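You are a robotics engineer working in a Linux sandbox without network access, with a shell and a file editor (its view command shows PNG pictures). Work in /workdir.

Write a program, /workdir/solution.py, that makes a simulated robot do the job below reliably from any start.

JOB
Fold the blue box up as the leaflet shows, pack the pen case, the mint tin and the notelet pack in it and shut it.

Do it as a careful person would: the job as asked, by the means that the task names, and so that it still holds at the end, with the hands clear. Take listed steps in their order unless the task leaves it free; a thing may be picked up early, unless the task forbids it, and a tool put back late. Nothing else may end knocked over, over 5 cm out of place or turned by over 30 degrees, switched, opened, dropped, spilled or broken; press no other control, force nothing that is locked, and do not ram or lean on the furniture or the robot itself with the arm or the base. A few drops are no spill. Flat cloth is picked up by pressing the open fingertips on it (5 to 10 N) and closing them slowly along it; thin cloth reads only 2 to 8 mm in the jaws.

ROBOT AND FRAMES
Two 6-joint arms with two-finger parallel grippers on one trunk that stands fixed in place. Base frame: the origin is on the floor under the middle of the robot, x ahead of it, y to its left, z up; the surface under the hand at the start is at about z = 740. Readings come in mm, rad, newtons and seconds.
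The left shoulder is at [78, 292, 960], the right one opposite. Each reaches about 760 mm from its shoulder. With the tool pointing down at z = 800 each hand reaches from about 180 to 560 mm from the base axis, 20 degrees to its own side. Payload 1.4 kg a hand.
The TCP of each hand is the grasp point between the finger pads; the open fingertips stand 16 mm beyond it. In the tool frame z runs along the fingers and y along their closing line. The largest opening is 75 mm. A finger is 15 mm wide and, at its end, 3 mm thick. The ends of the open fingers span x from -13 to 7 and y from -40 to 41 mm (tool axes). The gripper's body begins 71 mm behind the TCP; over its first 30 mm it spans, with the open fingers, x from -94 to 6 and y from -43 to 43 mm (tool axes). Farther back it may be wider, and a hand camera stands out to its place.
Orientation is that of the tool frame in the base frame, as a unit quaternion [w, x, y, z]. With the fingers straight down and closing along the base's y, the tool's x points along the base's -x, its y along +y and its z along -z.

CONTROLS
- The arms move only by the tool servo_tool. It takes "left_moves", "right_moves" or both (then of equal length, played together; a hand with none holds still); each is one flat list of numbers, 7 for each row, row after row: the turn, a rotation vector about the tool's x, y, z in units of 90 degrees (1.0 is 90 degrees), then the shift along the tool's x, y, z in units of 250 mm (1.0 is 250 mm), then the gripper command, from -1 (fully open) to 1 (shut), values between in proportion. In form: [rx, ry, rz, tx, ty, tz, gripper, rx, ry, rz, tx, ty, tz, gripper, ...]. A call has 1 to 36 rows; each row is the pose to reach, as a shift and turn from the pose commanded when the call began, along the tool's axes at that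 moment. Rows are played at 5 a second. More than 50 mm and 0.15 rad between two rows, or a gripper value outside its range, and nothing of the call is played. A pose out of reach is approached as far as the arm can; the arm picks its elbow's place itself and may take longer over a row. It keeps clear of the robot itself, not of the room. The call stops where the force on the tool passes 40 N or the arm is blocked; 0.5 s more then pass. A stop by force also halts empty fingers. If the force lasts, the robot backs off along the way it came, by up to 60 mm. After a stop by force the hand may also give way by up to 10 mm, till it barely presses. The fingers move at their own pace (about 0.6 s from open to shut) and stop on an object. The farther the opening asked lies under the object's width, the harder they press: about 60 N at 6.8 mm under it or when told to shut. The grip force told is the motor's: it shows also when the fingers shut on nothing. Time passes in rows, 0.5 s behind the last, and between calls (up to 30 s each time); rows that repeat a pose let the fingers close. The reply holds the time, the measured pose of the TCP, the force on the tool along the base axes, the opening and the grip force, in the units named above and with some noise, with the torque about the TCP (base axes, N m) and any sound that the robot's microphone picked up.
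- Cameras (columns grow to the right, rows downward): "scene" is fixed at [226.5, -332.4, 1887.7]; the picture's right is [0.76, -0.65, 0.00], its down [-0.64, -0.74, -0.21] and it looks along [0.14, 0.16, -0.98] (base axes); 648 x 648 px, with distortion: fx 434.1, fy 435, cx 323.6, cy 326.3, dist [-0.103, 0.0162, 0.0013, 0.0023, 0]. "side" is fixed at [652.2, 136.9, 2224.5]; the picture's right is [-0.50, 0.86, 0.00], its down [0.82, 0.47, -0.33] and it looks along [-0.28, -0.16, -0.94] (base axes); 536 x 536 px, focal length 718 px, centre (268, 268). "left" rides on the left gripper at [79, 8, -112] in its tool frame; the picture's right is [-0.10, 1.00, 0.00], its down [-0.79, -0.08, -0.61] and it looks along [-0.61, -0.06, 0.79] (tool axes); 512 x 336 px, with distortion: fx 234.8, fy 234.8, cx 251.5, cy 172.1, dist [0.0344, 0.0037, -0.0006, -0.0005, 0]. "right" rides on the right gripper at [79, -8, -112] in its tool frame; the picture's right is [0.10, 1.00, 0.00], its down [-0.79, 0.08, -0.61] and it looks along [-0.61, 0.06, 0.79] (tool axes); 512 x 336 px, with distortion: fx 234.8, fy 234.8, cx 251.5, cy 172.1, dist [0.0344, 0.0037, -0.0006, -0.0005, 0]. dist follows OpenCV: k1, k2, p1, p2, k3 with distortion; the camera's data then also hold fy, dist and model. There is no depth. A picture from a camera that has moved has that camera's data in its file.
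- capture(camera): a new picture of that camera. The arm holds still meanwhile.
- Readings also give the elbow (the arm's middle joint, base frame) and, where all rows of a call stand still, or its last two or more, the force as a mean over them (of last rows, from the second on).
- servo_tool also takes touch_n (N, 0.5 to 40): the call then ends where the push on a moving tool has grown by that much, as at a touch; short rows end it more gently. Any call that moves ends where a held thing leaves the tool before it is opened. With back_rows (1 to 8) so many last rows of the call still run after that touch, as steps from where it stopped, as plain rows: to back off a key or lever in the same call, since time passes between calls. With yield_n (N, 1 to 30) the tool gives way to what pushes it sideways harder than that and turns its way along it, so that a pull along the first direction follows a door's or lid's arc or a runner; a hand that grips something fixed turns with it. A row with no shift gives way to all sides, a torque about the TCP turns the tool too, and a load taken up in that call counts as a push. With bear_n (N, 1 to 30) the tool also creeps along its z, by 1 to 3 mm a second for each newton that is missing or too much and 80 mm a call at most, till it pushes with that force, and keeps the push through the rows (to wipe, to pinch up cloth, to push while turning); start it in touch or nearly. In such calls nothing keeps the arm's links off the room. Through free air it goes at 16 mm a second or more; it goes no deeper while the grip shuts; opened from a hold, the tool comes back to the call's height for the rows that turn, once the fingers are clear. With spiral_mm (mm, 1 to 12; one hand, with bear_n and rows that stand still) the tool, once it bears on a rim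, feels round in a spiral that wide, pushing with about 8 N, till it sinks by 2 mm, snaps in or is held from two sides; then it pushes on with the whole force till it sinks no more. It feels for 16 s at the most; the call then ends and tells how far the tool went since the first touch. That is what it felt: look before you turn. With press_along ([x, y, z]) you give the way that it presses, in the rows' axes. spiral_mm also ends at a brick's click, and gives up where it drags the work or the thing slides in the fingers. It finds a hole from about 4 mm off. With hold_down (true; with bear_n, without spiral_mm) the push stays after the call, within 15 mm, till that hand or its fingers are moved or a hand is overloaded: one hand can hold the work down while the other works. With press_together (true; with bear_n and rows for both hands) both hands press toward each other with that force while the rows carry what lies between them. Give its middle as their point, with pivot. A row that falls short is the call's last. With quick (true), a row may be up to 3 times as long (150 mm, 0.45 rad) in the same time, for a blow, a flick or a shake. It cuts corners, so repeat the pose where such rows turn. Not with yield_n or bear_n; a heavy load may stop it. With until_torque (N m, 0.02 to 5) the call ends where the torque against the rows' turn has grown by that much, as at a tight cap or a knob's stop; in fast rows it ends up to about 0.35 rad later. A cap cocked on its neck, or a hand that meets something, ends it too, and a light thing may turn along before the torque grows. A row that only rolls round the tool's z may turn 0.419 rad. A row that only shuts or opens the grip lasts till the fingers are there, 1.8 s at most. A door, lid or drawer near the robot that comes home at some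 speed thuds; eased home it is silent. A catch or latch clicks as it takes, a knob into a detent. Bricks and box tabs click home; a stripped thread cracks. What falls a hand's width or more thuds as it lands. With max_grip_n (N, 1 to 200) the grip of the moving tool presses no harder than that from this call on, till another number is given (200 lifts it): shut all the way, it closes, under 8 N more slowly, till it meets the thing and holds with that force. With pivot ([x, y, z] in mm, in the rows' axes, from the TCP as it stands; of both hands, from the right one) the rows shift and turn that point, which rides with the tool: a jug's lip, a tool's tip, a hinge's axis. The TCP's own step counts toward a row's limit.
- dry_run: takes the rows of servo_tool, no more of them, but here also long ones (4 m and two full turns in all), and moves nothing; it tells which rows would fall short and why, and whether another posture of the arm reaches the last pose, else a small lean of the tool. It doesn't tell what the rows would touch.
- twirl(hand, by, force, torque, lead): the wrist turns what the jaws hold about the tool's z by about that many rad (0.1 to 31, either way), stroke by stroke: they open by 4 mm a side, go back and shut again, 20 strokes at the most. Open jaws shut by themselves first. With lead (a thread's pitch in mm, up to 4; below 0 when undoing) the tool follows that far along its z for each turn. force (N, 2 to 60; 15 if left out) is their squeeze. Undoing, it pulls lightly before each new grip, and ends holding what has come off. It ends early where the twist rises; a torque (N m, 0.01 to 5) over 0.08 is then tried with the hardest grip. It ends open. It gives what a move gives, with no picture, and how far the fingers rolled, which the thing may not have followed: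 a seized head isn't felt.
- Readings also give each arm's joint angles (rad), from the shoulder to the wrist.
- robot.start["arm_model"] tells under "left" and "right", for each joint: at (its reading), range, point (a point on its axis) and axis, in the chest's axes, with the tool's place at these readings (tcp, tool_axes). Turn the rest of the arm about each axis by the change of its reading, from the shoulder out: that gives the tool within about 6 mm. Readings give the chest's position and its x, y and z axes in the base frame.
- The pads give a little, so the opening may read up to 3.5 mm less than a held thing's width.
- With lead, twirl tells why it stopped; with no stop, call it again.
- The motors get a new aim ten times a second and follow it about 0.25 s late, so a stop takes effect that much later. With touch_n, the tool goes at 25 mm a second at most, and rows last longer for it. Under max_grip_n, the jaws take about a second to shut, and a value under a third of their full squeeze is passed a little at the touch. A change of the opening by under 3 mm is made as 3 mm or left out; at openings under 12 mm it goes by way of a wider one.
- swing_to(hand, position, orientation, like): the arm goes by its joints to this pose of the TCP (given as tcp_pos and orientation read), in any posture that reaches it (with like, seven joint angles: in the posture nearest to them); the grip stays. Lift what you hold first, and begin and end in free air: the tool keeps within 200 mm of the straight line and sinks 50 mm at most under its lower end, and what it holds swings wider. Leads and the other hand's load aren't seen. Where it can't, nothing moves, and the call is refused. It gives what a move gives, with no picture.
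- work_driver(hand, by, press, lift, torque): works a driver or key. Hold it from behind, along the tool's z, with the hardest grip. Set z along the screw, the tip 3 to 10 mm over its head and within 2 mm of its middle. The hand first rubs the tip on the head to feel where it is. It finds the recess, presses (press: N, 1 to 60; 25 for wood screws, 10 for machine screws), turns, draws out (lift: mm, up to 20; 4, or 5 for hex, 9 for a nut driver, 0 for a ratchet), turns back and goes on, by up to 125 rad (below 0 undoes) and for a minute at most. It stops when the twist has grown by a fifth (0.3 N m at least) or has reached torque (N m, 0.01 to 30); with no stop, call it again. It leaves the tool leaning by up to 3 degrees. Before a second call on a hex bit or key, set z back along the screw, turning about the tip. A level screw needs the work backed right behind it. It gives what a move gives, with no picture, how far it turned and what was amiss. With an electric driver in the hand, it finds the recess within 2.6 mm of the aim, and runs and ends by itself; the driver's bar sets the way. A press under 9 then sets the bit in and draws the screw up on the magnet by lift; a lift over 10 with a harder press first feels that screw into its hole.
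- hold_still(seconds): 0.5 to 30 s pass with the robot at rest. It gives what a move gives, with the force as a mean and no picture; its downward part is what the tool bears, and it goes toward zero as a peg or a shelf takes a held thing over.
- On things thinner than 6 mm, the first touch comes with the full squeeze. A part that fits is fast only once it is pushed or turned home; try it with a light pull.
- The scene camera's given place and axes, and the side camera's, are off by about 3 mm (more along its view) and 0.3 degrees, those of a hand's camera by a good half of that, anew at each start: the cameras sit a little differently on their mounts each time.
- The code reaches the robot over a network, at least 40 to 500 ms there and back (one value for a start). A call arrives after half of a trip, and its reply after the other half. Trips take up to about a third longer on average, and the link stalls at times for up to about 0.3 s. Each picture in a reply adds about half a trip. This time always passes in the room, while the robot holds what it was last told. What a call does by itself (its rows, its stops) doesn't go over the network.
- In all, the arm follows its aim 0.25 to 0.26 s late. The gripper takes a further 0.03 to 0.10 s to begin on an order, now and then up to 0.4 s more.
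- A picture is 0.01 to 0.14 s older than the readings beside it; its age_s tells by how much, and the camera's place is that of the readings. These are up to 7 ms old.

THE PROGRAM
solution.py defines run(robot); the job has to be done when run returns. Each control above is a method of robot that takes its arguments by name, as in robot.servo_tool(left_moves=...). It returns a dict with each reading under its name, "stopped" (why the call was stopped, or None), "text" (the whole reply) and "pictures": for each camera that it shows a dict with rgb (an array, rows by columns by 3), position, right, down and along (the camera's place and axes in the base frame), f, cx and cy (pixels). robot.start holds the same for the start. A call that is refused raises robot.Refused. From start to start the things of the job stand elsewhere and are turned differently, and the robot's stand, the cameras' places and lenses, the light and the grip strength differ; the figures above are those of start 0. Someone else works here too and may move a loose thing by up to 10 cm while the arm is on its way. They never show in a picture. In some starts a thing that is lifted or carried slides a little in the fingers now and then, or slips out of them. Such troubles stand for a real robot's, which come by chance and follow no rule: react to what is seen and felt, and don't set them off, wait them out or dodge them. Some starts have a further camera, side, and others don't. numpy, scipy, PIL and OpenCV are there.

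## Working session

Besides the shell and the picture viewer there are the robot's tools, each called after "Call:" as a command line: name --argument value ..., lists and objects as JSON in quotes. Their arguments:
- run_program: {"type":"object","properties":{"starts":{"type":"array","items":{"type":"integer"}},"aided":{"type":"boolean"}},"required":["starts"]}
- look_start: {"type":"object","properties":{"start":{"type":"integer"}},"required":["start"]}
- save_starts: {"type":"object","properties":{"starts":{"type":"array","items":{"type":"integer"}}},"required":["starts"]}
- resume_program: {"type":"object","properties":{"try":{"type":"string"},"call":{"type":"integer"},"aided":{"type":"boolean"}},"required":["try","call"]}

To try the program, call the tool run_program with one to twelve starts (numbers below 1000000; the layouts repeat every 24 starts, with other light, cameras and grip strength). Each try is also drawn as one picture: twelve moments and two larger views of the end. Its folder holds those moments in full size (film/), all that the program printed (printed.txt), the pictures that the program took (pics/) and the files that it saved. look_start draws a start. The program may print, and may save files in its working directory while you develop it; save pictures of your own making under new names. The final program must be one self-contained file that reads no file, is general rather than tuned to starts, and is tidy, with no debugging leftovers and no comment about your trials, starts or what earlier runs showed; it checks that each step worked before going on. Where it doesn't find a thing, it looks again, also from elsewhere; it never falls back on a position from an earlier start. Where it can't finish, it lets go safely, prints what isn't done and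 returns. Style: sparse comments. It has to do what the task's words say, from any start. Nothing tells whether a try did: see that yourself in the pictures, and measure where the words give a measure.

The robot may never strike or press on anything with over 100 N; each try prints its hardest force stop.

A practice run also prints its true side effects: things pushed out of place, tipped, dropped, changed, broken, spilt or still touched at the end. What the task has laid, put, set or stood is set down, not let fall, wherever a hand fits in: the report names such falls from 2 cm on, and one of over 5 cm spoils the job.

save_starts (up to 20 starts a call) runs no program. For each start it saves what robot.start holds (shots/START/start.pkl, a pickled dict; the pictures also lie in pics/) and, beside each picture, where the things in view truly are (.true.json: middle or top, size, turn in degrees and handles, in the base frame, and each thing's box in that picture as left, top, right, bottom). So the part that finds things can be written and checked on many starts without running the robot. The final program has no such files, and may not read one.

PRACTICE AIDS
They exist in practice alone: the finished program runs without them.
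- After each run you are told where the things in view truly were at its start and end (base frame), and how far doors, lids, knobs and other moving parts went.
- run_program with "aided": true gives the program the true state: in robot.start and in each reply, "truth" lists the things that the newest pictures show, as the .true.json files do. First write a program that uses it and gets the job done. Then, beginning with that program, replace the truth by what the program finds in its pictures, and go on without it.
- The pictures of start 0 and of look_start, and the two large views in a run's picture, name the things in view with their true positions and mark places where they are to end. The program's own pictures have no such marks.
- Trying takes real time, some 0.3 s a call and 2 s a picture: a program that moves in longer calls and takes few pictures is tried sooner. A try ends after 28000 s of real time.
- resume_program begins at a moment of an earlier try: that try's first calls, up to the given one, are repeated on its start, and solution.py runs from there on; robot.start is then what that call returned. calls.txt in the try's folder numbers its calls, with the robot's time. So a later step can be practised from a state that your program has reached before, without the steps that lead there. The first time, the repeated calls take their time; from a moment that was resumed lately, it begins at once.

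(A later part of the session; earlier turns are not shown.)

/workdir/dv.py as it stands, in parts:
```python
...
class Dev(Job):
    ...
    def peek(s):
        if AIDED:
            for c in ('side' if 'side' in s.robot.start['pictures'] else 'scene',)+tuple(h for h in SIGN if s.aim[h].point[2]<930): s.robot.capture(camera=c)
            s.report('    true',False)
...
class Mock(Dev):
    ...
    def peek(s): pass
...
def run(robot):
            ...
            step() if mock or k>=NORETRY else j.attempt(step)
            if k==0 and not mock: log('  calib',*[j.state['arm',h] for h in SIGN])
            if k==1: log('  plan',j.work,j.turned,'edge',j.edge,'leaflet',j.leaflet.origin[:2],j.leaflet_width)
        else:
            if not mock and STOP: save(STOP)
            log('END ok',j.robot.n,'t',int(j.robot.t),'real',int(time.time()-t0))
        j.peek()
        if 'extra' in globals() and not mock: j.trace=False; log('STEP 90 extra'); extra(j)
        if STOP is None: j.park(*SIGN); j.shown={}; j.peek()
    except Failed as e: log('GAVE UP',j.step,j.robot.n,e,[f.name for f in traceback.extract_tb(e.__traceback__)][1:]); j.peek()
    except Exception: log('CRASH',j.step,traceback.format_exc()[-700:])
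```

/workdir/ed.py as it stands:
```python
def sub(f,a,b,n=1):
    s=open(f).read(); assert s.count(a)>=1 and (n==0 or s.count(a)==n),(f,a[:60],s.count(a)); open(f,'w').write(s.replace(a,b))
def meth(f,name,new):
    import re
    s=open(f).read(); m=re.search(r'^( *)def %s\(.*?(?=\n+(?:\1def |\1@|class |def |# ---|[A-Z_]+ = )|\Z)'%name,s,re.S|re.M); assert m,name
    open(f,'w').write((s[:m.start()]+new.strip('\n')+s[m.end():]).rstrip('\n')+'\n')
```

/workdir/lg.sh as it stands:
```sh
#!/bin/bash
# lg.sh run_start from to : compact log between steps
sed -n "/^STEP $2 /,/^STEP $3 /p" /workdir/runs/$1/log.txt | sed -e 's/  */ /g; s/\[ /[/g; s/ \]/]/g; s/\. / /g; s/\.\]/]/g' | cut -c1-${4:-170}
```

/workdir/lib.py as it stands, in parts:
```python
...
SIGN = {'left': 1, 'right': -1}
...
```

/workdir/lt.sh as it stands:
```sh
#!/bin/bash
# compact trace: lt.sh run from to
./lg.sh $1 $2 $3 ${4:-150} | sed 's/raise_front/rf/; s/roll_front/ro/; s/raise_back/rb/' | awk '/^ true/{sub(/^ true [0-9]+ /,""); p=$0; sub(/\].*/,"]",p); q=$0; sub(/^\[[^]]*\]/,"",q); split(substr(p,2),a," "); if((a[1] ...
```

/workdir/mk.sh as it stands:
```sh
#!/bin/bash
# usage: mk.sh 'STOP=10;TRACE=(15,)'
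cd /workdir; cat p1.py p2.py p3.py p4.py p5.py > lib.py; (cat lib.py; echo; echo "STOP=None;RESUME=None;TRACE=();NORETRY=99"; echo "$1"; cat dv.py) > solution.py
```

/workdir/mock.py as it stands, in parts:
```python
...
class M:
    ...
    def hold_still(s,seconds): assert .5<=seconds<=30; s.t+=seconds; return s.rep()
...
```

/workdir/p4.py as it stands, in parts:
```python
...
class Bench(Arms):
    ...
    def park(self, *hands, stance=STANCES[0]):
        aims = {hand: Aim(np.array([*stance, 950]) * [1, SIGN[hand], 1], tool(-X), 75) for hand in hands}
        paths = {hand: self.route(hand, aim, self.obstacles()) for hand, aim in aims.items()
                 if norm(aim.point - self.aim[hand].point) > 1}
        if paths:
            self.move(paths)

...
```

```bash
cd /workdir && ./lt.sh 054_start5 19 99 | grep -v " pick \| put "
```

```text
STEP 19 pack the pen case call 644 t 0 real 0
 item 647 pen case right 0 [483.6 -401.5] 29.7 e 5.4 true [473.0, -408.0, 750.0] 29.0 0
 650 pinch r at [-137.5 499.4 10.3] lag [-0.8 -1.1 -0.4] F [1 0 1] w 40.0 33
 look 0.97 654 [395 99.4 174.3] err [-0.7 12.7 0.2] front=89 top=87 inner=92 back=30 lid=7 s+=89 w+=89 e++=89 s-=89 w-=90 e-+=88
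 item 654 pen case right 68 [392.8 71] 170.0 e 52.0 true [387.0, 57.0, 820.0] 174.0 1
 item 660 pen case right 0 [397.3 66.7] 175.2 e 3.4 true [389.0, 59.0, 753.0] 174.0 0
STEP 20 pack the mint tin call 660 t 895 real 37
 item 663 mint tin left 0 [534.2 397.1] 84.3 e 1.4 true [541.0, 385.0, 750.0] 83.0 0
 666 pinch l at [-109.9 -310.6 5.3] lag [-0.8 -0.6 -0.1] F [-2 -1 1] w 44.5 35
 !! 668 ['stopped in row 13 (left hand): the held thing left the tool; the commanded pose is now the measured one']
GAVE UP 20 668 stopped in row 13 (left hand): the held thing left the tool; the commanded pose is now the measured one ['pack', 'put', 'travel', 'go', => [395 99.4 174.3] flap=79
```

```bash
cd /workdir && ./mk.sh 'STOP=None;TRACE=(22,);RESUME=("053_start5",19);NORETRY=22'
```

```text
(no output)
```

Call:
resume_program --try "053_start5" --call 644 --aided true

```text
start 5: the program ran to its end; ended at 1054 s after 185 calls; force stops 0; side effects: none; picture: runs/055_start5/film.png
truly, at the start (base frame, mm): blue box middle [517.0, 112.0, 741.0], turned 159.0 degrees; pen case middle [464.0, -366.0, 750.0], turned 134.0 degrees; blue box inside top [516.0, 110.0, 743.0], turned 159.0 degrees; mint tin middle [541.0, 385.0, 750.0], turned 83.0 degrees; notelet pack middle [374.0, 408.0, 749.0], turned -35.0 degrees; blue box right lid wing middle [331.0, -62.0, 741.0], turned to 0.0 degrees (shut 90.0, open 0.0); blue box right back ear middle [363.0, 48.0, 741.0], turned to 0.0 degrees (shut 90.0, open 0.0); blue box right side middle [404.0, 155.0, 741.0], turned to 0.0 degrees (shut 90.0, open 0.0); blue box right front ear middle [447.0, 265.0, 741.0], turned to -0.0 degrees (shut 90.0, open 0.0); blue box lid middle [435.0, -99.0, 741.0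], turned to 0.0 degrees (shut 90.0, open 0.0); blue box back wall middle [475.0, 4.0, 741.0], turned to -0.0 degrees (shut 90.0, open 0.0); blue box lid flap middle [397.0, -198.0, 741.0], turned to 0.0 degrees (shut 90.0, open 0.0); blue box front wall middle [559.0, 219.0, 741.0], turned to -0.0 degrees (shut 90.0, open 0.0); blue box wall top middle [569.0, 245.0, 741.0], turned to -0.0 degrees (shut 90.0, open 0.0); blue box inner wall middle [578.0, 270.0, 741.0], turned to 0.0 degrees (shut 90.0, open 0.0); blue box left lid wing middle [537.0, -142.0, 741.0], turned to 0.0 degrees (shut 90.0, open 0.0)
truly, at the end (base frame, mm): blue box middle [395.0, 111.0, 741.0], turned 175.0 degrees; blue box inside top [395.0, 109.0, 743.0], turned 175.0 degrees; blue box wall top middle [403.0, 199.0, 790.0], turned to 86.8 degrees (shut 90.0, open 0.0); blue box front wall middle [404.0, 202.0, 766.0], turned to 89.4 degrees (shut 90.0, open 0.0); blue box inner wall middle [403.0, 195.0, 766.0], turned to 92.3 degrees (shut 90.0, open 0.0); blue box lid flap middle [403.0, 191.0, 764.0], turned to 85.4 degrees (shut 90.0, open 0.0); blue box right side middle [299.0, 120.0, 766.0], turned to 89.6 degrees (shut 90.0, open 0.0); blue box right lid wing middle [303.0, 115.0, 768.0], turned to 88.6 degrees (shut 90.0, open 0.0); blue box lid middle [395.0, 104.0, 787.0], turned to 94.3 degrees (shut 90.0, open 0.0); blue box right back ear middle [318.0, 29.0, 766.0], turned to 89.4 degrees (shut 90.0, open 0.0); blue box left lid wing middle [487.0, 98.0, 768.0], turned to 89.5 degrees (shut 90.0, open 0.0); blue box left side middle [492.0, 102.0, 766.0], turned to 89.6 degrees (shut 90.0, open 0.0); blue box back wall middle [387.0, 19.0, 766.0], turned to 87.5 degrees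 (shut 90.0, open 0.0)
truly, parts that move: blue box right lid wing turns from 90 (shut) to 0 (open) degrees: 0 at the start, 0 to 88.7 on the way, 88.6 at the end; blue box right back ear turns from 90 (shut) to 0 (open) degrees: 0 at the start, 0 to 90 on the way, 89.4 at the end; blue box right side turns from 90 (shut) to 0 (open) degrees: 0 at the start, 0 to 89.6 on the way, 89.6 at the end; blue box right front ear turns from 90 (shut) to 0 (open) degrees: -0 at the start, -0 to 89.6 on the way, 89.6 at the end; blue box lid turns from 90 (shut) to 0 (open) degrees: 0 at the start, 0 to 94.3 on the way, 94.3 at the end; blue box back wall turns from 90 (shut) to 0 (open) degrees: -0 at the start, -0 to 90.5 on the way, 87.5 at the end; blue box lid flap turns from 90 (shut) to 0 (open) degrees: 0 at the start, 0 to 115.1 on the way, 85.4 at the end; blue box front wall turns from 90 (shut) to 0 (open) degrees: -0 at the start, -0 to 90.1 on the way, 89.4 at the end
```

```bash
cd /workdir && ./lt.sh 055_start5 20 99 | grep -v " pick \| put "
```

```text
STEP 20 pack the mint tin call 660 t 895 real 37
 item 663 mint tin left 0 [533.6 397.5] 83.7 e 1.4 true [541.0, 385.0, 750.0] 83.0 0
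 666 pinch l at [-108 -310.3 4.5] lag [0.5 0.1 -1] F [0 1 1] w 44.5 35
 look 0.97 670 [395 99.4 174.3] err [-2 11.7 0.8] flap=78
 item 670 mint tin left 68 [440 127.5] 90.0 e 9.0 true [438.0, 125.0, 816.0] 83.0 4
 item 676 mint tin left 0 [433.7 134.5] 85.6 e 2.2 true [435.0, 125.0, 753.0] 84.0 0
STEP 21 pack the notelet pack call 676 t 927 real 77
 item 678 notelet pack left 0 [363 417.6] 146.3 e 3.5 true [374.0, 408.0, 749.0] 145.0 0
 item 680 notelet pack left 0 [362.8 417] 145.3 e 4.6 true [374.0, 408.0, 749.0] 145.0 0
 683 pinch l at [64.7 -312.7 5.3] lag [1.2 0.2 -0.2] F [-2 0 0] w 49.3 34
 look 0.97 687 [395 99.6 174.3] err [-2.4 10.1 0.8] back=30(34) s+=89(93)
 item 687 notelet pack left 68 [358.8 142.1] 87.8 e 21.7 true [354.0, 135.0, 817.0] 84.0 2
 item 693 notelet pack left 0 [352.7 141] 84.8 e 3.3 true [355.0, 133.0, 752.0] 84.0 0
STEP 22 shut the lid call 693 t 954 real 117
 look 0.93 697 [394.6 99.8 174.5] err [-2.6 10.6 0.7] s+=89(93)
 701 pinch l at [14.2 -98.8 21.9] lag [-0.6 -0.4 -0.1] F [0 1 2] w 8.6 60
 702 hold_tray l at [15 -98.9 21.5] lag [0.3 -0.6 -0.5] F [0 0 6] w 8.6 59 => [394.6 100.2 174.5]
 look 0.90 706 [394.6 100.2 174.5] err [-3 8.2 1.3] s+=89(93) e--=90
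 707 shut r at [6.5 306.4 161.2] lag [-0.3 0.4 1.5] F [-1 0 2] w 0.0 19 => 
 711 shut r at [4 331.4 58.7] lag [-1.9 1 0.7] F [0 0 2] w 0.0 19 => 
 715 shut r at [3.4 289.8 57] lag [-2.9 -0 1.5] F [-3 2 -2] w 0.0 19 => 
 719 shut r at [7.8 235.2 138] lag [0.1 1.4 -3] F [0 1 -2] w 0.0 19 => 
 723 shut r at [10.7 163.3 178.5] lag [1.1 2.6 -5] F [0 0 -2] w 0.0 19 =>  back=59 lid=10
 727 shut r at [11.9 91.1 189.2] lag [0.9 2.2 0.4] F [-1 2 0] w 0.0 19 =>  back=78 lid=13
 731 shut r at [13.1 48.2 181] lag [1.1 -3.5 5.6] F [3 3 0] w 0.0 20 =>  back=90 lid=16
 735 shut r at [14.2 18.5 156.8] lag [1.4 -3.2 4.8] F [3 3 1] w 0.0 19 =>  lid=31
 739 shut l at [17.4 -100.9 20.8] lag [1.3 -0.3 -1.2] F [0 -2 0] w 17.8 0 => 
 743 shut l at [17.4 -100.9 20.8] lag [1.3 -0.3 -1.2] F [1 -1 -1] w 17.8 0 => 
 747 shut l at [16.9 -101.2 36.7] lag [0.9 -0.6 -3.3] F [-2 1 -1] w 20.9 0 => 
 751 shut l at [20 -101.4 41.6] lag [3.2 -0.7 -0.4] F [-1 -1 -2] w 20.9 0 => 
 755 shut r at [15.1 -1 136.3] lag [1.4 -3.6 3.8] F [4 4 1] w 0.0 18 =>  lid=44
 759 shut r at [15.1 -14.1 109.5] lag [0.9 -0.6 2.2] F [-1 2 2] w 0.0 19 =>  lid=58
 763 shut l at [20.9 -141.6 49.5] lag [3.5 1.6 -0.5] F [3 4 1] w 30.2 0 => 
 767 shut l at [21.7 -154 117] lag [4.1 4.2 -3] F [-1 0 -1] w 69.7 0 => 
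 look 0.95 772 [394.4 99.6 174.2] err [-2.6 10.8 1] s+=89(93)
 773 shut l at [-14.1 -35.9 140.1] lag [1.8 -0.8 -1.8] F [3 -1 -1] w 55.6 0 => 
 777 shut l at [-10.2 -54.7 104.5] lag [5 -0.3 -6.6] F [-2 0 1] w 52.7 0 =>  lid=68
 781 shut r at [13.6 1.8 128.2] lag [-0.2 -2.4 -0.2] F [-2 -2 -2] w 0.0 19 => 
 785 shut r at [-20.8 113.1 107.9] lag [-2.7 -0.7 -2.1] F [-1 -1 0] w 0.0 20 => 
 789 shut r at [-19.6 104 33] lag [-1.7 0.2 3] F [1 1 1] w 0.0 19 => 
 793 shut r at [-16.8 83.2 32.7] lag [0.8 -1.5 2.7] F [2 2 1] w 0.0 19 => 
 797 shut l at [-13 -49 110.7] lag [2.1 6.4 4.4] F [1 -2 1] w 31.7 1
 797 shut r at [-18.1 83.7 32.5] lag [-0.8 -1.2 2.5] F [0 2 0] w 0.0 18 =>  flap=115
 801 shut l at [-11.9 -59.3 72.2] lag [3.1 5.2 0.6] F [1 -1 4] w 34.7 0 =>  lid=82 flap=113
 805 shut l at [-6.2 -69.3 57.6] lag [8.9 -4.5 -11.5] F [5 -1 0] w 32.0 0
 805 shut r at [-18.5 81.8 34.4] lag [-1.2 -3.6 4.4] F [-1 1 2] w 0.0 19 => [393.4 105.6 175.4] back=88 lid=90 flap=89
 809 shut l at [-5 -80.3 42.7] lag [13.2 -9.2 -8.3] F [2 -2 9] w 5.9 0 =>  lid=94 flap=86 => 
 819 shut r at [-19 122.2 77.2] lag [-1.4 -2 -2.8] F [-2 -1 -2] w 0.0 19 => [395.4 110.8 174.8]
 look 0.94 824 [395.4 110.8 174.8] err [-3.4 6.6 1.2] lid=94(90) flap=85(90)
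END ok 824 t 1047 real 345 =>  => None front=89 top=87 inner=92 back=88 lid=94 flap=85 s+=90 w+=89 s-=90 w-=90None front=89 top=87 inner=92 back=88 lid=94 flap=85 s+=90 w+=89 s-=90 w-=90
```

View /workdir/runs/055_start5/film.png

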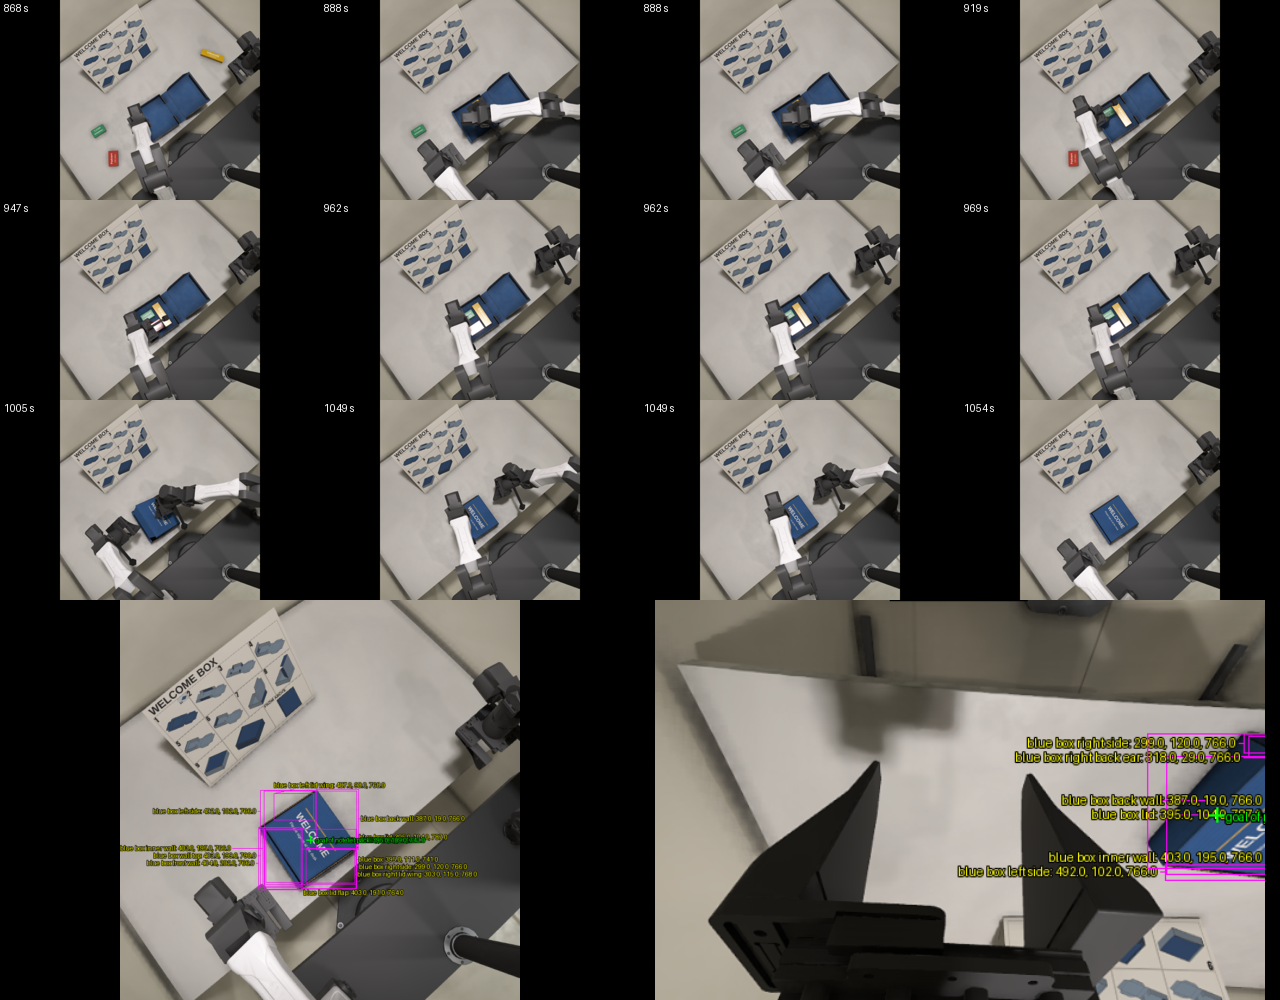

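```bash
cd /workdir && python3 - <<'E'
from ed import *
sub('dv.py',"j.park(*SIGN); j.shown={}; j.peek()","j.park(*SIGN); j.robot.hold_still(seconds=20); j.shown={}; j.peek()")
E
./mk.sh '' && python3 mock.py 0 9 && tail -5 /tmp/mock/log.txt && grep -c . /tmp/mock/log.txt && grep "LOW\|tight\|CRASH\|GAVE" /tmp/mock/log.txt | cut -c1-150
```

```text
mock ok 0 calls 315 time 725
mock ok 9 calls 313 time 712
  tight 5 5.6 right [1, -1, -75]
  put pen case right (0, 0) [ 390. -149.]
  put mint tin left (0, 28) [432. -79.]
  put notelet pack left (0, 15) [348. -79.]
END ok 314 t 689 real 10
17
  tight 5 5.6 right [1, -1, -75]
```

Call:
run_program --starts '[0,1,2,3,4,6,8,9,12,15,19,20]' --aided true

```text
start 0: the program ran to its end; ended at 995 s after 624 calls; force stops 0; side effects: none; picture: runs/056_start0/film.png
truly, at the start (base frame, mm): blue box middle [401.0, -12.0, 741.0], turned 161.0 degrees; pen case middle [265.0, -463.0, 750.0], turned 86.0 degrees; blue box inside top [400.0, -13.0, 743.0], turned 161.0 degrees; mint tin middle [258.0, 321.0, 750.0], turned -10.0 degrees; notelet pack middle [460.0, 296.0, 749.0], turned -165.0 degrees; blue box right front ear middle [324.0, 138.0, 741.0], turned to -0.0 degrees (shut 90.0, open 0.0); blue box wall top middle [447.0, 124.0, 741.0], turned to -0.0 degrees (shut 90.0, open 0.0); blue box inner wall middle [455.0, 149.0, 741.0], turned to 0.0 degrees (shut 90.0, open 0.0); blue box front wall middle [438.0, 98.0, 741.0], turned to -0.0 degrees (shut 90.0, open 0.0); blue box right side middle [287.0, 27.0, 741.0], turned to 0.0 degrees (shut 90.0, open 0.0); blue box right back ear middle [250.0, -83.0, 741.0], turned to 0.0 degrees (shut 90.0, open 0.0); blue box back wall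 middle [364.0, -122.0, 741.0], turned to -0.0 degrees (shut 90.0, open 0.0); blue box right lid wing middle [223.0, -194.0, 741.0], turned to 0.0 degrees (shut 90.0, open 0.0); blue box left front ear middle [553.0, 61.0, 741.0], turned to -0.0 degrees (shut 90.0, open 0.0); blue box lid middle [329.0, -226.0, 741.0], turned to 0.0 degrees (shut 90.0, open 0.0); blue box left side middle [515.0, -50.0, 741.0], turned to 0.0 degrees (shut 90.0, open 0.0)
truly, at the end (base frame, mm): blue box inside top [399.0, 115.0, 743.0], turned 178.0 degrees; blue box wall top middle [402.0, 205.0, 790.0], turned to 84.7 degrees (shut 90.0, open 0.0); blue box front wall middle [402.0, 209.0, 766.0], turned to 89.4 degrees (shut 90.0, open 0.0); blue box inner wall middle [402.0, 202.0, 767.0], turned to 94.4 degrees (shut 90.0, open 0.0); blue box lid flap middle [402.0, 197.0, 763.0], turned to 85.6 degrees (shut 90.0, open 0.0); blue box right side middle [302.0, 120.0, 766.0], turned to 89.6 degrees (shut 90.0, open 0.0); blue box right lid wing middle [306.0, 116.0, 767.0], turned to 88.6 degrees (shut 90.0, open 0.0); blue box lid middle [399.0, 110.0, 786.0], turned to 94.2 degrees (shut 90.0, open 0.0); blue box right back ear middle [326.0, 31.0, 766.0], turned to 89.4 degrees (shut 90.0, open 0.0); blue box left lid wing middle [491.0, 110.0, 767.0], turned to 89.7 degrees (shut 90.0, open 0.0); blue box left side middle [496.0, 114.0, 766.0], turned to 89.6 degrees (shut 90.0, open 0.0); blue box back wall middle [396.0, 25.0, 766.0], turned to 87.9 degrees (shut 90.0, open 0.0)
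truly, parts that move: blue box right front ear turns from 90 (shut) to 0 (open) degrees: -0 at the start, -14.4 to 149.7 on the way, 89.6 at the end; blue box wall top turns from 90 (shut) to 0 (open) degrees: -0 at the start, -0 to 97.9 on the way, 84.7 at the end; blue box inner wall turns from 90 (shut) to 0 (open) degrees: 0 at the start, 0 to 111.3 on the way, 94.4 at the end; blue box front wall turns from 90 (shut) to 0 (open) degrees: -0 at the start, -0.7 to 90.6 on the way, 89.4 at the end; blue box right side turns from 90 (shut) to 0 (open) degrees: 0 at the start, 0 to 142.9 on the way, 89.6 at the end; blue box right back ear turns from 90 (shut) to 0 (open) degrees: 0 at the start, -14.6 to 150.2 on the way, 89.4 at the end; blue box back wall turns from 90 (shut) to 0 (open) degrees: -0 at the start, -2 to 90.5 on the way, 87.9 at the end; blue box right lid wing turns from 90 (shut) to 0 (open) degrees: 0 at the start, 0 to 149.2 on the way, 88.6 at the end

start 1: the program ran to its end; ended at 944 s after 656 calls; force stops 1, the hardest at 40 N; side effects: none; picture: runs/056_start1/film.png
truly, at the start (base frame, mm): blue box middle [388.0, 49.0, 741.0], turned -172.0 degrees; pen case middle [549.0, -341.0, 750.0], turned 39.0 degrees; blue box inside top [389.0, 47.0, 743.0], turned -172.0 degrees; mint tin middle [608.0, 300.0, 750.0], turned 78.0 degrees; notelet pack middle [484.0, 392.0, 749.0], turned 128.0 degrees; blue box right back ear middle [285.0, -82.0, 741.0], turned to 0.0 degrees (shut 90.0, open 0.0); blue box right lid wing middle [311.0, -194.0, 741.0], turned to 0.0 degrees (shut 90.0, open 0.0); blue box back wall middle [404.0, -66.0, 741.0], turned to -0.0 degrees (shut 90.0, open 0.0); blue box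 lid middle [420.0, -176.0, 741.0], turned to 0.0 degrees (shut 90.0, open 0.0); blue box right side middle [269.0, 32.0, 741.0], turned to 0.0 degrees (shut 90.0, open 0.0); blue box lid flap middle [435.0, -281.0, 741.0], turned to 0.0 degrees (shut 90.0, open 0.0); blue box left back ear middle [524.0, -49.0, 741.0], turned to 0.0 degrees (shut 90.0, open 0.0); blue box left lid wing middle [530.0, -163.0, 741.0], turned to 0.0 degrees (shut 90.0, open 0.0); blue box left side middle [508.0, 65.0, 741.0], turned to 0.0 degrees (shut 90.0, open 0.0); blue box right front ear middle [253.0, 148.0, 741.0], turned to -0.0 degrees (shut 90.0, open 0.0); blue box front wall middle [372.0, 163.0, 741.0], turned to -0.0 degrees (shut 90.0, open 0.0)
truly, at the end (base frame, mm): blue box middle [397.0, 135.0, 741.0], turned -178.0 degrees; blue box inside top [397.0, 133.0, 743.0], turned -178.0 degrees; blue box wall top middle [393.0, 223.0, 790.0], turned to 80.6 degrees (shut 90.0, open 0.0); blue box front wall middle [393.0, 226.0, 766.0], turned to 89.5 degrees (shut 90.0, open 0.0); blue box inner wall middle [394.0, 219.0, 767.0], turned to 98.5 degrees (shut 90.0, open 0.0); blue box lid flap middle [394.0, 215.0, 764.0], turned to 85.6 degrees (shut 90.0, open 0.0); blue box right side middle [300.0, 131.0, 766.0], turned to 89.5 degrees (shut 90.0, open 0.0); blue box lid middle [397.0, 128.0, 786.0], turned to 94.2 degrees (shut 90.0, open 0.0); blue box right back ear middle [330.0, 44.0, 766.0], turned to 89.4 degrees (shut 90.0, open 0.0); blue box left lid wing middle [489.0, 134.0, 768.0], turned to 89.3 degrees (shut 90.0, open 0.0); blue box left side middle [493.0, 138.0, 766.0], turned to 89.5 degrees (shut 90.0, open 0.0); blue box back wall middle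 [400.0, 42.0, 766.0], turned to 87.8 degrees (shut 90.0, open 0.0)
truly, parts that move: blue box right back ear turns from 90 (shut) to 0 (open) degrees: 0 at the start, -14.6 to 149.5 on the way, 89.4 at the end; blue box right lid wing turns from 90 (shut) to 0 (open) degrees: 0 at the start, 0 to 149.2 on the way, 88.4 at the end; blue box back wall turns from 90 (shut) to 0 (open) degrees: -0 at the start, -2 to 90.5 on the way, 87.8 at the end; blue box lid turns from 90 (shut) to 0 (open) degrees: 0 at the start, -0.9 to 94.2 on the way, 94.2 at the end; blue box right side turns from 90 (shut) to 0 (open) degrees: 0 at the start, 0 to 142.9 on the way, 89.5 at the end; blue box lid flap turns from 90 (shut) to 0 (open) degrees: 0 at the start, -14.5 to 132.8 on the way, 85.6 at the end; blue box left back ear turns from 90 (shut) to 0 (open) degrees: 0 at the start, -22.4 to 149.3 on the way, 89.5 at the end; blue box left lid wing turns from 90 (shut) to 0 (open) degrees: 0 at the start, 0 to 150.5 on the way, 89.3 at the end

start 2: the program ran to its end; ended at 965 s after 609 calls; force stops 0; side effects: none; picture: runs/056_start2/film.png
truly, at the start (base frame, mm): blue box middle [400.0, 22.0, 741.0], turned -169.0 degrees; pen case middle [242.0, -396.0, 750.0], turned -67.0 degrees; blue box inside top [401.0, 20.0, 743.0], turned -169.0 degrees; mint tin middle [248.0, 429.0, 750.0], turned 47.0 degrees; notelet pack middle [367.0, 357.0, 749.0], turned -66.0 degrees; blue box right back ear middle [303.0, -113.0, 741.0], turned to 0.0 degrees (shut 90.0, open 0.0); blue box right side middle [282.0, 0.0, 741.0], turned to 0.0 degrees (shut 90.0, open 0.0); blue box inner wall middle [369.0, 189.0, 741.0], turned to 0.0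 degrees (shut 90.0, open 0.0); blue box back wall middle [421.0, -92.0, 741.0], turned to -0.0 degrees (shut 90.0, open 0.0); blue box wall top middle [374.0, 163.0, 741.0], turned to -0.0 degrees (shut 90.0, open 0.0); blue box front wall middle [379.0, 136.0, 741.0], turned to -0.0 degrees (shut 90.0, open 0.0); blue box right lid wing middle [333.0, -224.0, 741.0], turned to 0.0 degrees (shut 90.0, open 0.0); blue box right front ear middle [260.0, 116.0, 741.0], turned to -0.0 degrees (shut 90.0, open 0.0); blue box lid middle [442.0, -200.0, 741.0], turned to 0.0 degrees (shut 90.0, open 0.0); blue box left back ear middle [540.0, -69.0, 741.0], turned to 0.0 degrees (shut 90.0, open 0.0); blue box left front ear middle [497.0, 160.0, 741.0], turned to -0.0 degrees (shut 90.0, open 0.0)
truly, at the end (base frame, mm): blue box inside top [396.0, 110.0, 743.0], turned -179.0 degrees; blue box wall top middle [395.0, 201.0, 790.0], turned to 87.7 degrees (shut 90.0, open 0.0); blue box front wall middle [395.0, 204.0, 766.0], turned to 89.4 degrees (shut 90.0, open 0.0); blue box inner wall middle [395.0, 197.0, 766.0], turned to 91.4 degrees (shut 90.0, open 0.0); blue box lid flap middle [395.0, 192.0, 763.0], turned to 85.1 degrees (shut 90.0, open 0.0); blue box right side middle [299.0, 111.0, 766.0], turned to 89.6 degrees (shut 90.0, open 0.0); blue box right lid wing middle [303.0, 106.0, 767.0], turned to 88.5 degrees (shut 90.0, open 0.0); blue box lid middle [396.0, 105.0, 786.0], turned to 94.6 degrees (shut 90.0, open 0.0); blue box right back ear middle [327.0, 23.0, 766.0], turned to 89.4 degrees (shut 90.0, open 0.0); blue box left lid wing middle [488.0, 108.0, 767.0], turned to 89.1 degrees (shut 90.0, open 0.0); blue box left side middle [493.0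, 113.0, 766.0], turned to 89.6 degrees (shut 90.0, open 0.0); blue box back wall middle [397.0, 19.0, 766.0], turned to 87.5 degrees (shut 90.0, open 0.0)
truly, parts that move: blue box right back ear turns from 90 (shut) to 0 (open) degrees: 0 at the start, -15.4 to 149.5 on the way, 89.4 at the end; blue box right side turns from 90 (shut) to 0 (open) degrees: 0 at the start, 0 to 143.1 on the way, 89.6 at the end; blue box inner wall turns from 90 (shut) to 0 (open) degrees: 0 at the start, 0 to 108.5 on the way, 91.4 at the end; blue box back wall turns from 90 (shut) to 0 (open) degrees: -0 at the start, -1.9 to 90.5 on the way, 87.5 at the end; blue box wall top turns from 90 (shut) to 0 (open) degrees: -0 at the start, -0 to 97.8 on the way, 87.7 at the end; blue box front wall turns from 90 (shut) to 0 (open) degrees: -0 at the start, -0.4 to 90.5 on the way, 89.4 at the end; blue box right lid wing turns from 90 (shut) to 0 (open) degrees: 0 at the start, 0 to 149.1 on the way, 88.5 at the end; blue box right front ear turns from 90 (shut) to 0 (open) degrees: -0 at the start, -14.9 to 149.8 on the way, 89.6 at the end

start 3: the program ran to its end; ended at 966 s after 612 calls; force stops 0; side effects: none; picture: runs/056_start3/film.png
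truly, at the start (base frame, mm): blue box middle [390.0, -7.0, 741.0], turned -148.0 degrees; pen case middle [391.0, -467.0, 750.0], turned 2.0 degrees; blue box inside top [390.0, -8.0, 743.0], turned -148.0 degrees; mint tin middle [556.0, 240.0, 750.0], turned 49.0 degrees; notelet pack middle [567.0, 367.0, 749.0], turned -87.0 degrees; blue box right side middle [288.0, -72.0, 741.0], turned to 0.0 degrees (shut 90.0, open 0.0); blue box inner wall middle [298.0, 137.0, 741.0], turned to 0.0 degrees (shut 90.0, open 0.0); blue box wall top middle [313.0, 114.0, 741.0], turned to -0.0 degrees (shut 90.0, open 0.0); blue box right back ear middle [350.0, -169.0, 741.0], turned to 0.0 degrees (shut 90.0, open 0.0); blue box front wall middle [327.0, 91.0, 741.0], turned to -0.0 degrees (shut 90.0, open 0.0); blue box back wall middle [452.0, -105.0, 741.0], turned to -0.0 degrees (shut 90.0, open 0.0); blue box left front ear middle [428.0, 157.0, 741.0], turned to -0.0 degrees (shut 90.0, open 0.0); blue box right front ear middle [225.0, 28.0, 741.0], turned to -0.0 degrees (shut 90.0, open 0.0); blue box right lid wing middle [419.0, -260.0, 741.0], turned to 0.0 degrees (shut 90.0, open 0.0); blue box lid middle [511.0, -198.0, 741.0], turned to 0.0 degrees (shut 90.0, open 0.0); blue box left side middle [491.0, 58.0, 741.0], turned to 0.0 degrees (shut 90.0, open 0.0)
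truly, at the end (base frame, mm): blue box inside top [387.0, 118.0, 743.0], turned -179.0 degrees; blue box wall top middle [386.0, 208.0, 790.0], turned to 84.7 degrees (shut 90.0, open 0.0); blue box front wall middle [386.0, 211.0, 766.0], turned to 89.4 degrees (shut 90.0, open 0.0); blue box inner wall middle [386.0, 204.0, 767.0], turned to 94.4 degrees (shut 90.0, open 0.0); blue box lid flap middle [386.0, 200.0, 764.0], turned to 85.4 degrees (shut 90.0, open 0.0); blue box right side middle [290.0, 118.0, 766.0], turned to 89.6 degrees (shut 90.0, open 0.0); blue box right lid wing middle [295.0, 114.0, 768.0], turned to 88.5 degrees (shut 90.0, open 0.0); blue box lid middle [387.0, 113.0, 786.0], turned to 94.4 degrees (shut 90.0, open 0.0); blue box right back ear middle [319.0, 30.0, 766.0], turned to 89.4 degrees (shut 90.0, open 0.0); blue box left lid wing middle [479.0, 117.0, 768.0], turned to 89.2 degrees (shut 90.0, open 0.0); blue box left side middle [484.0, 121.0, 766.0], turned to 89.6 degrees (shut 90.0, open 0.0); blue box back wall middle [389.0, 27.0, 766.0], turned to 87.6 degrees (shut 90.0, open 0.0)
truly, parts that move: blue box right side turns from 90 (shut) to 0 (open) degrees: 0 at the start, 0 to 142.7 on the way, 89.6 at the end; blue box inner wall turns from 90 (shut) to 0 (open) degrees: 0 at the start, 0 to 109.1 on the way, 94.4 at the end; blue box wall top turns from 90 (shut) to 0 (open) degrees: -0 at the start, -0 to 97.4 on the way, 84.7 at the end; blue box right back ear turns from 90 (shut) to 0 (open) degrees: 0 at the start, -14.2 to 149.8 on the way, 89.4 at the end; blue box front wall turns from 90 (shut) to 0 (open) degrees: -0 at the start, -0.3 to 90.3 on the way, 89.4 at the end; blue box back wall turns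 from 90 (shut) to 0 (open) degrees: -0 at the start, -1.8 to 90.5 on the way, 87.6 at the end; blue box left front ear turns from 90 (shut) to 0 (open) degrees: -0 at the start, -27.9 to 149.6 on the way, 89.6 at the end; blue box right front ear turns from 90 (shut) to 0 (open) degrees: -0 at the start, -13.9 to 149.2 on the way, 89.6 at the end

start 4: the program ran to its end; ended at 1081 s after 621 calls; force stops 1, the hardest at 40 N; side effects: none; picture: runs/056_start4/film.png
truly, at the start (base frame, mm): blue box middle [423.0, -95.0, 741.0], turned 155.0 degrees; pen case middle [474.0, -534.0, 750.0], turned -158.0 degrees; blue box inside top [423.0, -97.0, 743.0], turned 155.0 degrees; mint tin middle [572.0, 274.0, 750.0], turned -122.0 degrees; notelet pack middle [457.0, 200.0, 749.0], turned 160.0 degrees; blue box right back ear middle [265.0, -149.0, 741.0], turned to 0.0 degrees (shut 90.0, open 0.0); blue box back wall middle [374.0, -200.0, 741.0], turned to -0.0 degrees (shut 90.0, open 0.0); blue box right lid wing middle [226.0, -256.0, 741.0], turned to 0.0 degrees (shut 90.0, open 0.0); blue box right side middle [314.0, -44.0, 741.0], turned to 0.0 degrees (shut 90.0, open 0.0); blue box lid middle [327.0, -300.0, 741.0], turned to 0.0 degrees (shut 90.0, open 0.0); blue box left back ear middle [483.0, -251.0, 741.0], turned to 0.0 degrees (shut 90.0, open 0.0); blue box left lid wing middle [426.0, -350.0, 741.0], turned to 0.0 degrees (shut 90.0, open 0.0); blue box lid flap middle [282.0, -396.0, 741.0], turned to 0.0 degrees (shut 90.0, open 0.0); blue box left side middle [533.0, -147.0, 741.0], turned to 0.0 degrees (shut 90.0, open 0.0); blue box right front ear middle [364.0, 62.0, 741.0], turned to -0.0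 degrees (shut 90.0, open 0.0); blue box front wall middle [472.0, 9.0, 741.0], turned to -0.0 degrees (shut 90.0, open 0.0)
truly, at the end (base frame, mm): blue box middle [409.0, 125.0, 741.0], turned -179.0 degrees; blue box inside top [409.0, 123.0, 743.0], turned -179.0 degrees; blue box wall top middle [407.0, 214.0, 790.0], turned to 85.1 degrees (shut 90.0, open 0.0); blue box front wall middle [407.0, 217.0, 766.0], turned to 89.4 degrees (shut 90.0, open 0.0); blue box inner wall middle [407.0, 210.0, 766.0], turned to 94.0 degrees (shut 90.0, open 0.0); blue box lid flap middle [407.0, 205.0, 763.0], turned to 85.1 degrees (shut 90.0, open 0.0); blue box right side middle [313.0, 123.0, 766.0], turned to 89.6 degrees (shut 90.0, open 0.0); blue box right lid wing middle [317.0, 118.0, 767.0], turned to 88.5 degrees (shut 90.0, open 0.0); blue box lid middle [409.0, 118.0, 786.0], turned to 94.6 degrees (shut 90.0, open 0.0); blue box right back ear middle [342.0, 35.0, 766.0], turned to 89.6 degrees (shut 90.0, open 0.0); blue box left lid wing middle [502.0, 123.0, 767.0], turned to 89.2 degrees (shut 90.0, open 0.0); blue box left side middle [506.0, 127.0, 766.0], turned to 89.6 degrees (shut 90.0, open 0.0); blue box back wall middle [411.0, 32.0, 766.0], turned to 87.5 degrees (shut 90.0, open 0.0)
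truly, parts that move: blue box right back ear turns from 90 (shut) to 0 (open) degrees: 0 at the start, -14.6 to 149.2 on the way, 89.6 at the end; blue box back wall turns from 90 (shut) to 0 (open) degrees: -0 at the start, -2 to 90.5 on the way, 87.5 at the end; blue box right lid wing turns from 90 (shut) to 0 (open) degrees: 0 at the start, 0 to 148.9 on the way, 88.5 at the end; blue box right side turns from 90 (shut) to 0 (open) degrees: 0 at the start, 0 to 142.9 on the way, 89.6 at the end; blue box lid turns from 90 (shut) to 0 (open) degrees: 0 at the start, -0.9 to 94.6 on the way, 94.6 at the end; blue box left back ear turns from 90 (shut) to 0 (open) degrees: 0 at the start, -27.9 to 148 on the way, 89.8 at the end; blue box left lid wing turns from 90 (shut) to 0 (open) degrees: 0 at the start, 0 to 150 on the way, 89.2 at the end; blue box lid flap turns from 90 (shut) to 0 (open) degrees: 0 at the start, -12.9 to 133.2 on the way, 85.1 at the end

start 6: the program ran to its end; ended at 969 s after 566 calls; force stops 0; side effects: none; picture: runs/056_start6/film.png
truly, at the start (base frame, mm): blue box middle [394.0, 24.0, 741.0], turned 161.0 degrees; pen case middle [469.0, -428.0, 750.0], turned -168.0 degrees; blue box inside top [393.0, 23.0, 743.0], turned 161.0 degrees; mint tin middle [255.0, 281.0, 750.0], turned -18.0 degrees; notelet pack middle [546.0, 353.0, 749.0], turned -132.0 degrees; blue box right front ear middle [318.0, 175.0, 741.0], turned to -0.0 degrees (shut 90.0, open 0.0); blue box inner wall middle [449.0, 185.0, 741.0], turned to 0.0 degrees (shut 90.0, open 0.0); blue box wall top middle [440.0, 159.0, 741.0], turned to -0.0 degrees (shut 90.0, open 0.0); blue box front wall middle [432.0, 134.0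, 741.0], turned to -0.0 degrees (shut 90.0, open 0.0); blue box right back ear middle [242.0, -45.0, 741.0], turned to 0.0 degrees (shut 90.0, open 0.0); blue box back wall middle [356.0, -85.0, 741.0], turned to -0.0 degrees (shut 90.0, open 0.0); blue box right side middle [280.0, 64.0, 741.0], turned to 0.0 degrees (shut 90.0, open 0.0); blue box right lid wing middle [214.0, -156.0, 741.0], turned to 0.0 degrees (shut 90.0, open 0.0); blue box lid middle [319.0, -190.0, 741.0], turned to 0.0 degrees (shut 90.0, open 0.0); blue box left front ear middle [546.0, 96.0, 741.0], turned to -0.0 degrees (shut 90.0, open 0.0); blue box left back ear middle [470.0, -124.0, 741.0], turned to 0.0 degrees (shut 90.0, open 0.0)
truly, at the end (base frame, mm): blue box inside top [396.0, 112.0, 743.0], turned 179.0 degrees; blue box wall top middle [396.0, 203.0, 790.0], turned to 87.0 degrees (shut 90.0, open 0.0); blue box front wall middle [397.0, 206.0, 766.0], turned to 89.4 degrees (shut 90.0, open 0.0); blue box inner wall middle [396.0, 199.0, 766.0], turned to 92.1 degrees (shut 90.0, open 0.0); blue box lid flap middle [396.0, 194.0, 763.0], turned to 85.0 degrees (shut 90.0, open 0.0); blue box right side middle [299.0, 115.0, 766.0], turned to 89.6 degrees (shut 90.0, open 0.0); blue box right lid wing middle [303.0, 110.0, 767.0], turned to 88.8 degrees (shut 90.0, open 0.0); blue box lid middle [396.0, 107.0, 786.0], turned to 94.7 degrees (shut 90.0, open 0.0); blue box right back ear middle [325.0, 26.0, 766.0], turned to 89.5 degrees (shut 90.0, open 0.0); blue box left lid wing middle [488.0, 109.0, 767.0], turned to 89.5 degrees (shut 90.0, open 0.0); blue box left side middle [492.0, 113.0, 766.0], turned to 89.6 degrees (shut 90.0, open 0.0); blue box back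 wall middle [395.0, 22.0, 766.0], turned to 87.5 degrees (shut 90.0, open 0.0)
truly, parts that move: blue box right front ear turns from 90 (shut) to 0 (open) degrees: -0 at the start, -14.5 to 149.8 on the way, 89.6 at the end; blue box inner wall turns from 90 (shut) to 0 (open) degrees: 0 at the start, 0 to 109.8 on the way, 92.1 at the end; blue box wall top turns from 90 (shut) to 0 (open) degrees: -0 at the start, -0 to 98.1 on the way, 87 at the end; blue box front wall turns from 90 (shut) to 0 (open) degrees: -0 at the start, -0.7 to 90.6 on the way, 89.4 at the end; blue box right back ear turns from 90 (shut) to 0 (open) degrees: 0 at the start, -14.8 to 149.6 on the way, 89.5 at the end; blue box back wall turns from 90 (shut) to 0 (open) degrees: -0 at the start, -2 to 90.5 on the way, 87.5 at the end; blue box right side turns from 90 (shut) to 0 (open) degrees: 0 at the start, 0 to 142.9 on the way, 89.6 at the end; blue box right lid wing turns from 90 (shut) to 0 (open) degrees: 0 at the start, 0 to 149.5 on the way, 88.8 at the end

start 8: the program ran to its end; ended at 1026 s after 706 calls; force stops 3, the hardest at 40 N; side effects: none; picture: runs/056_start8/film.png
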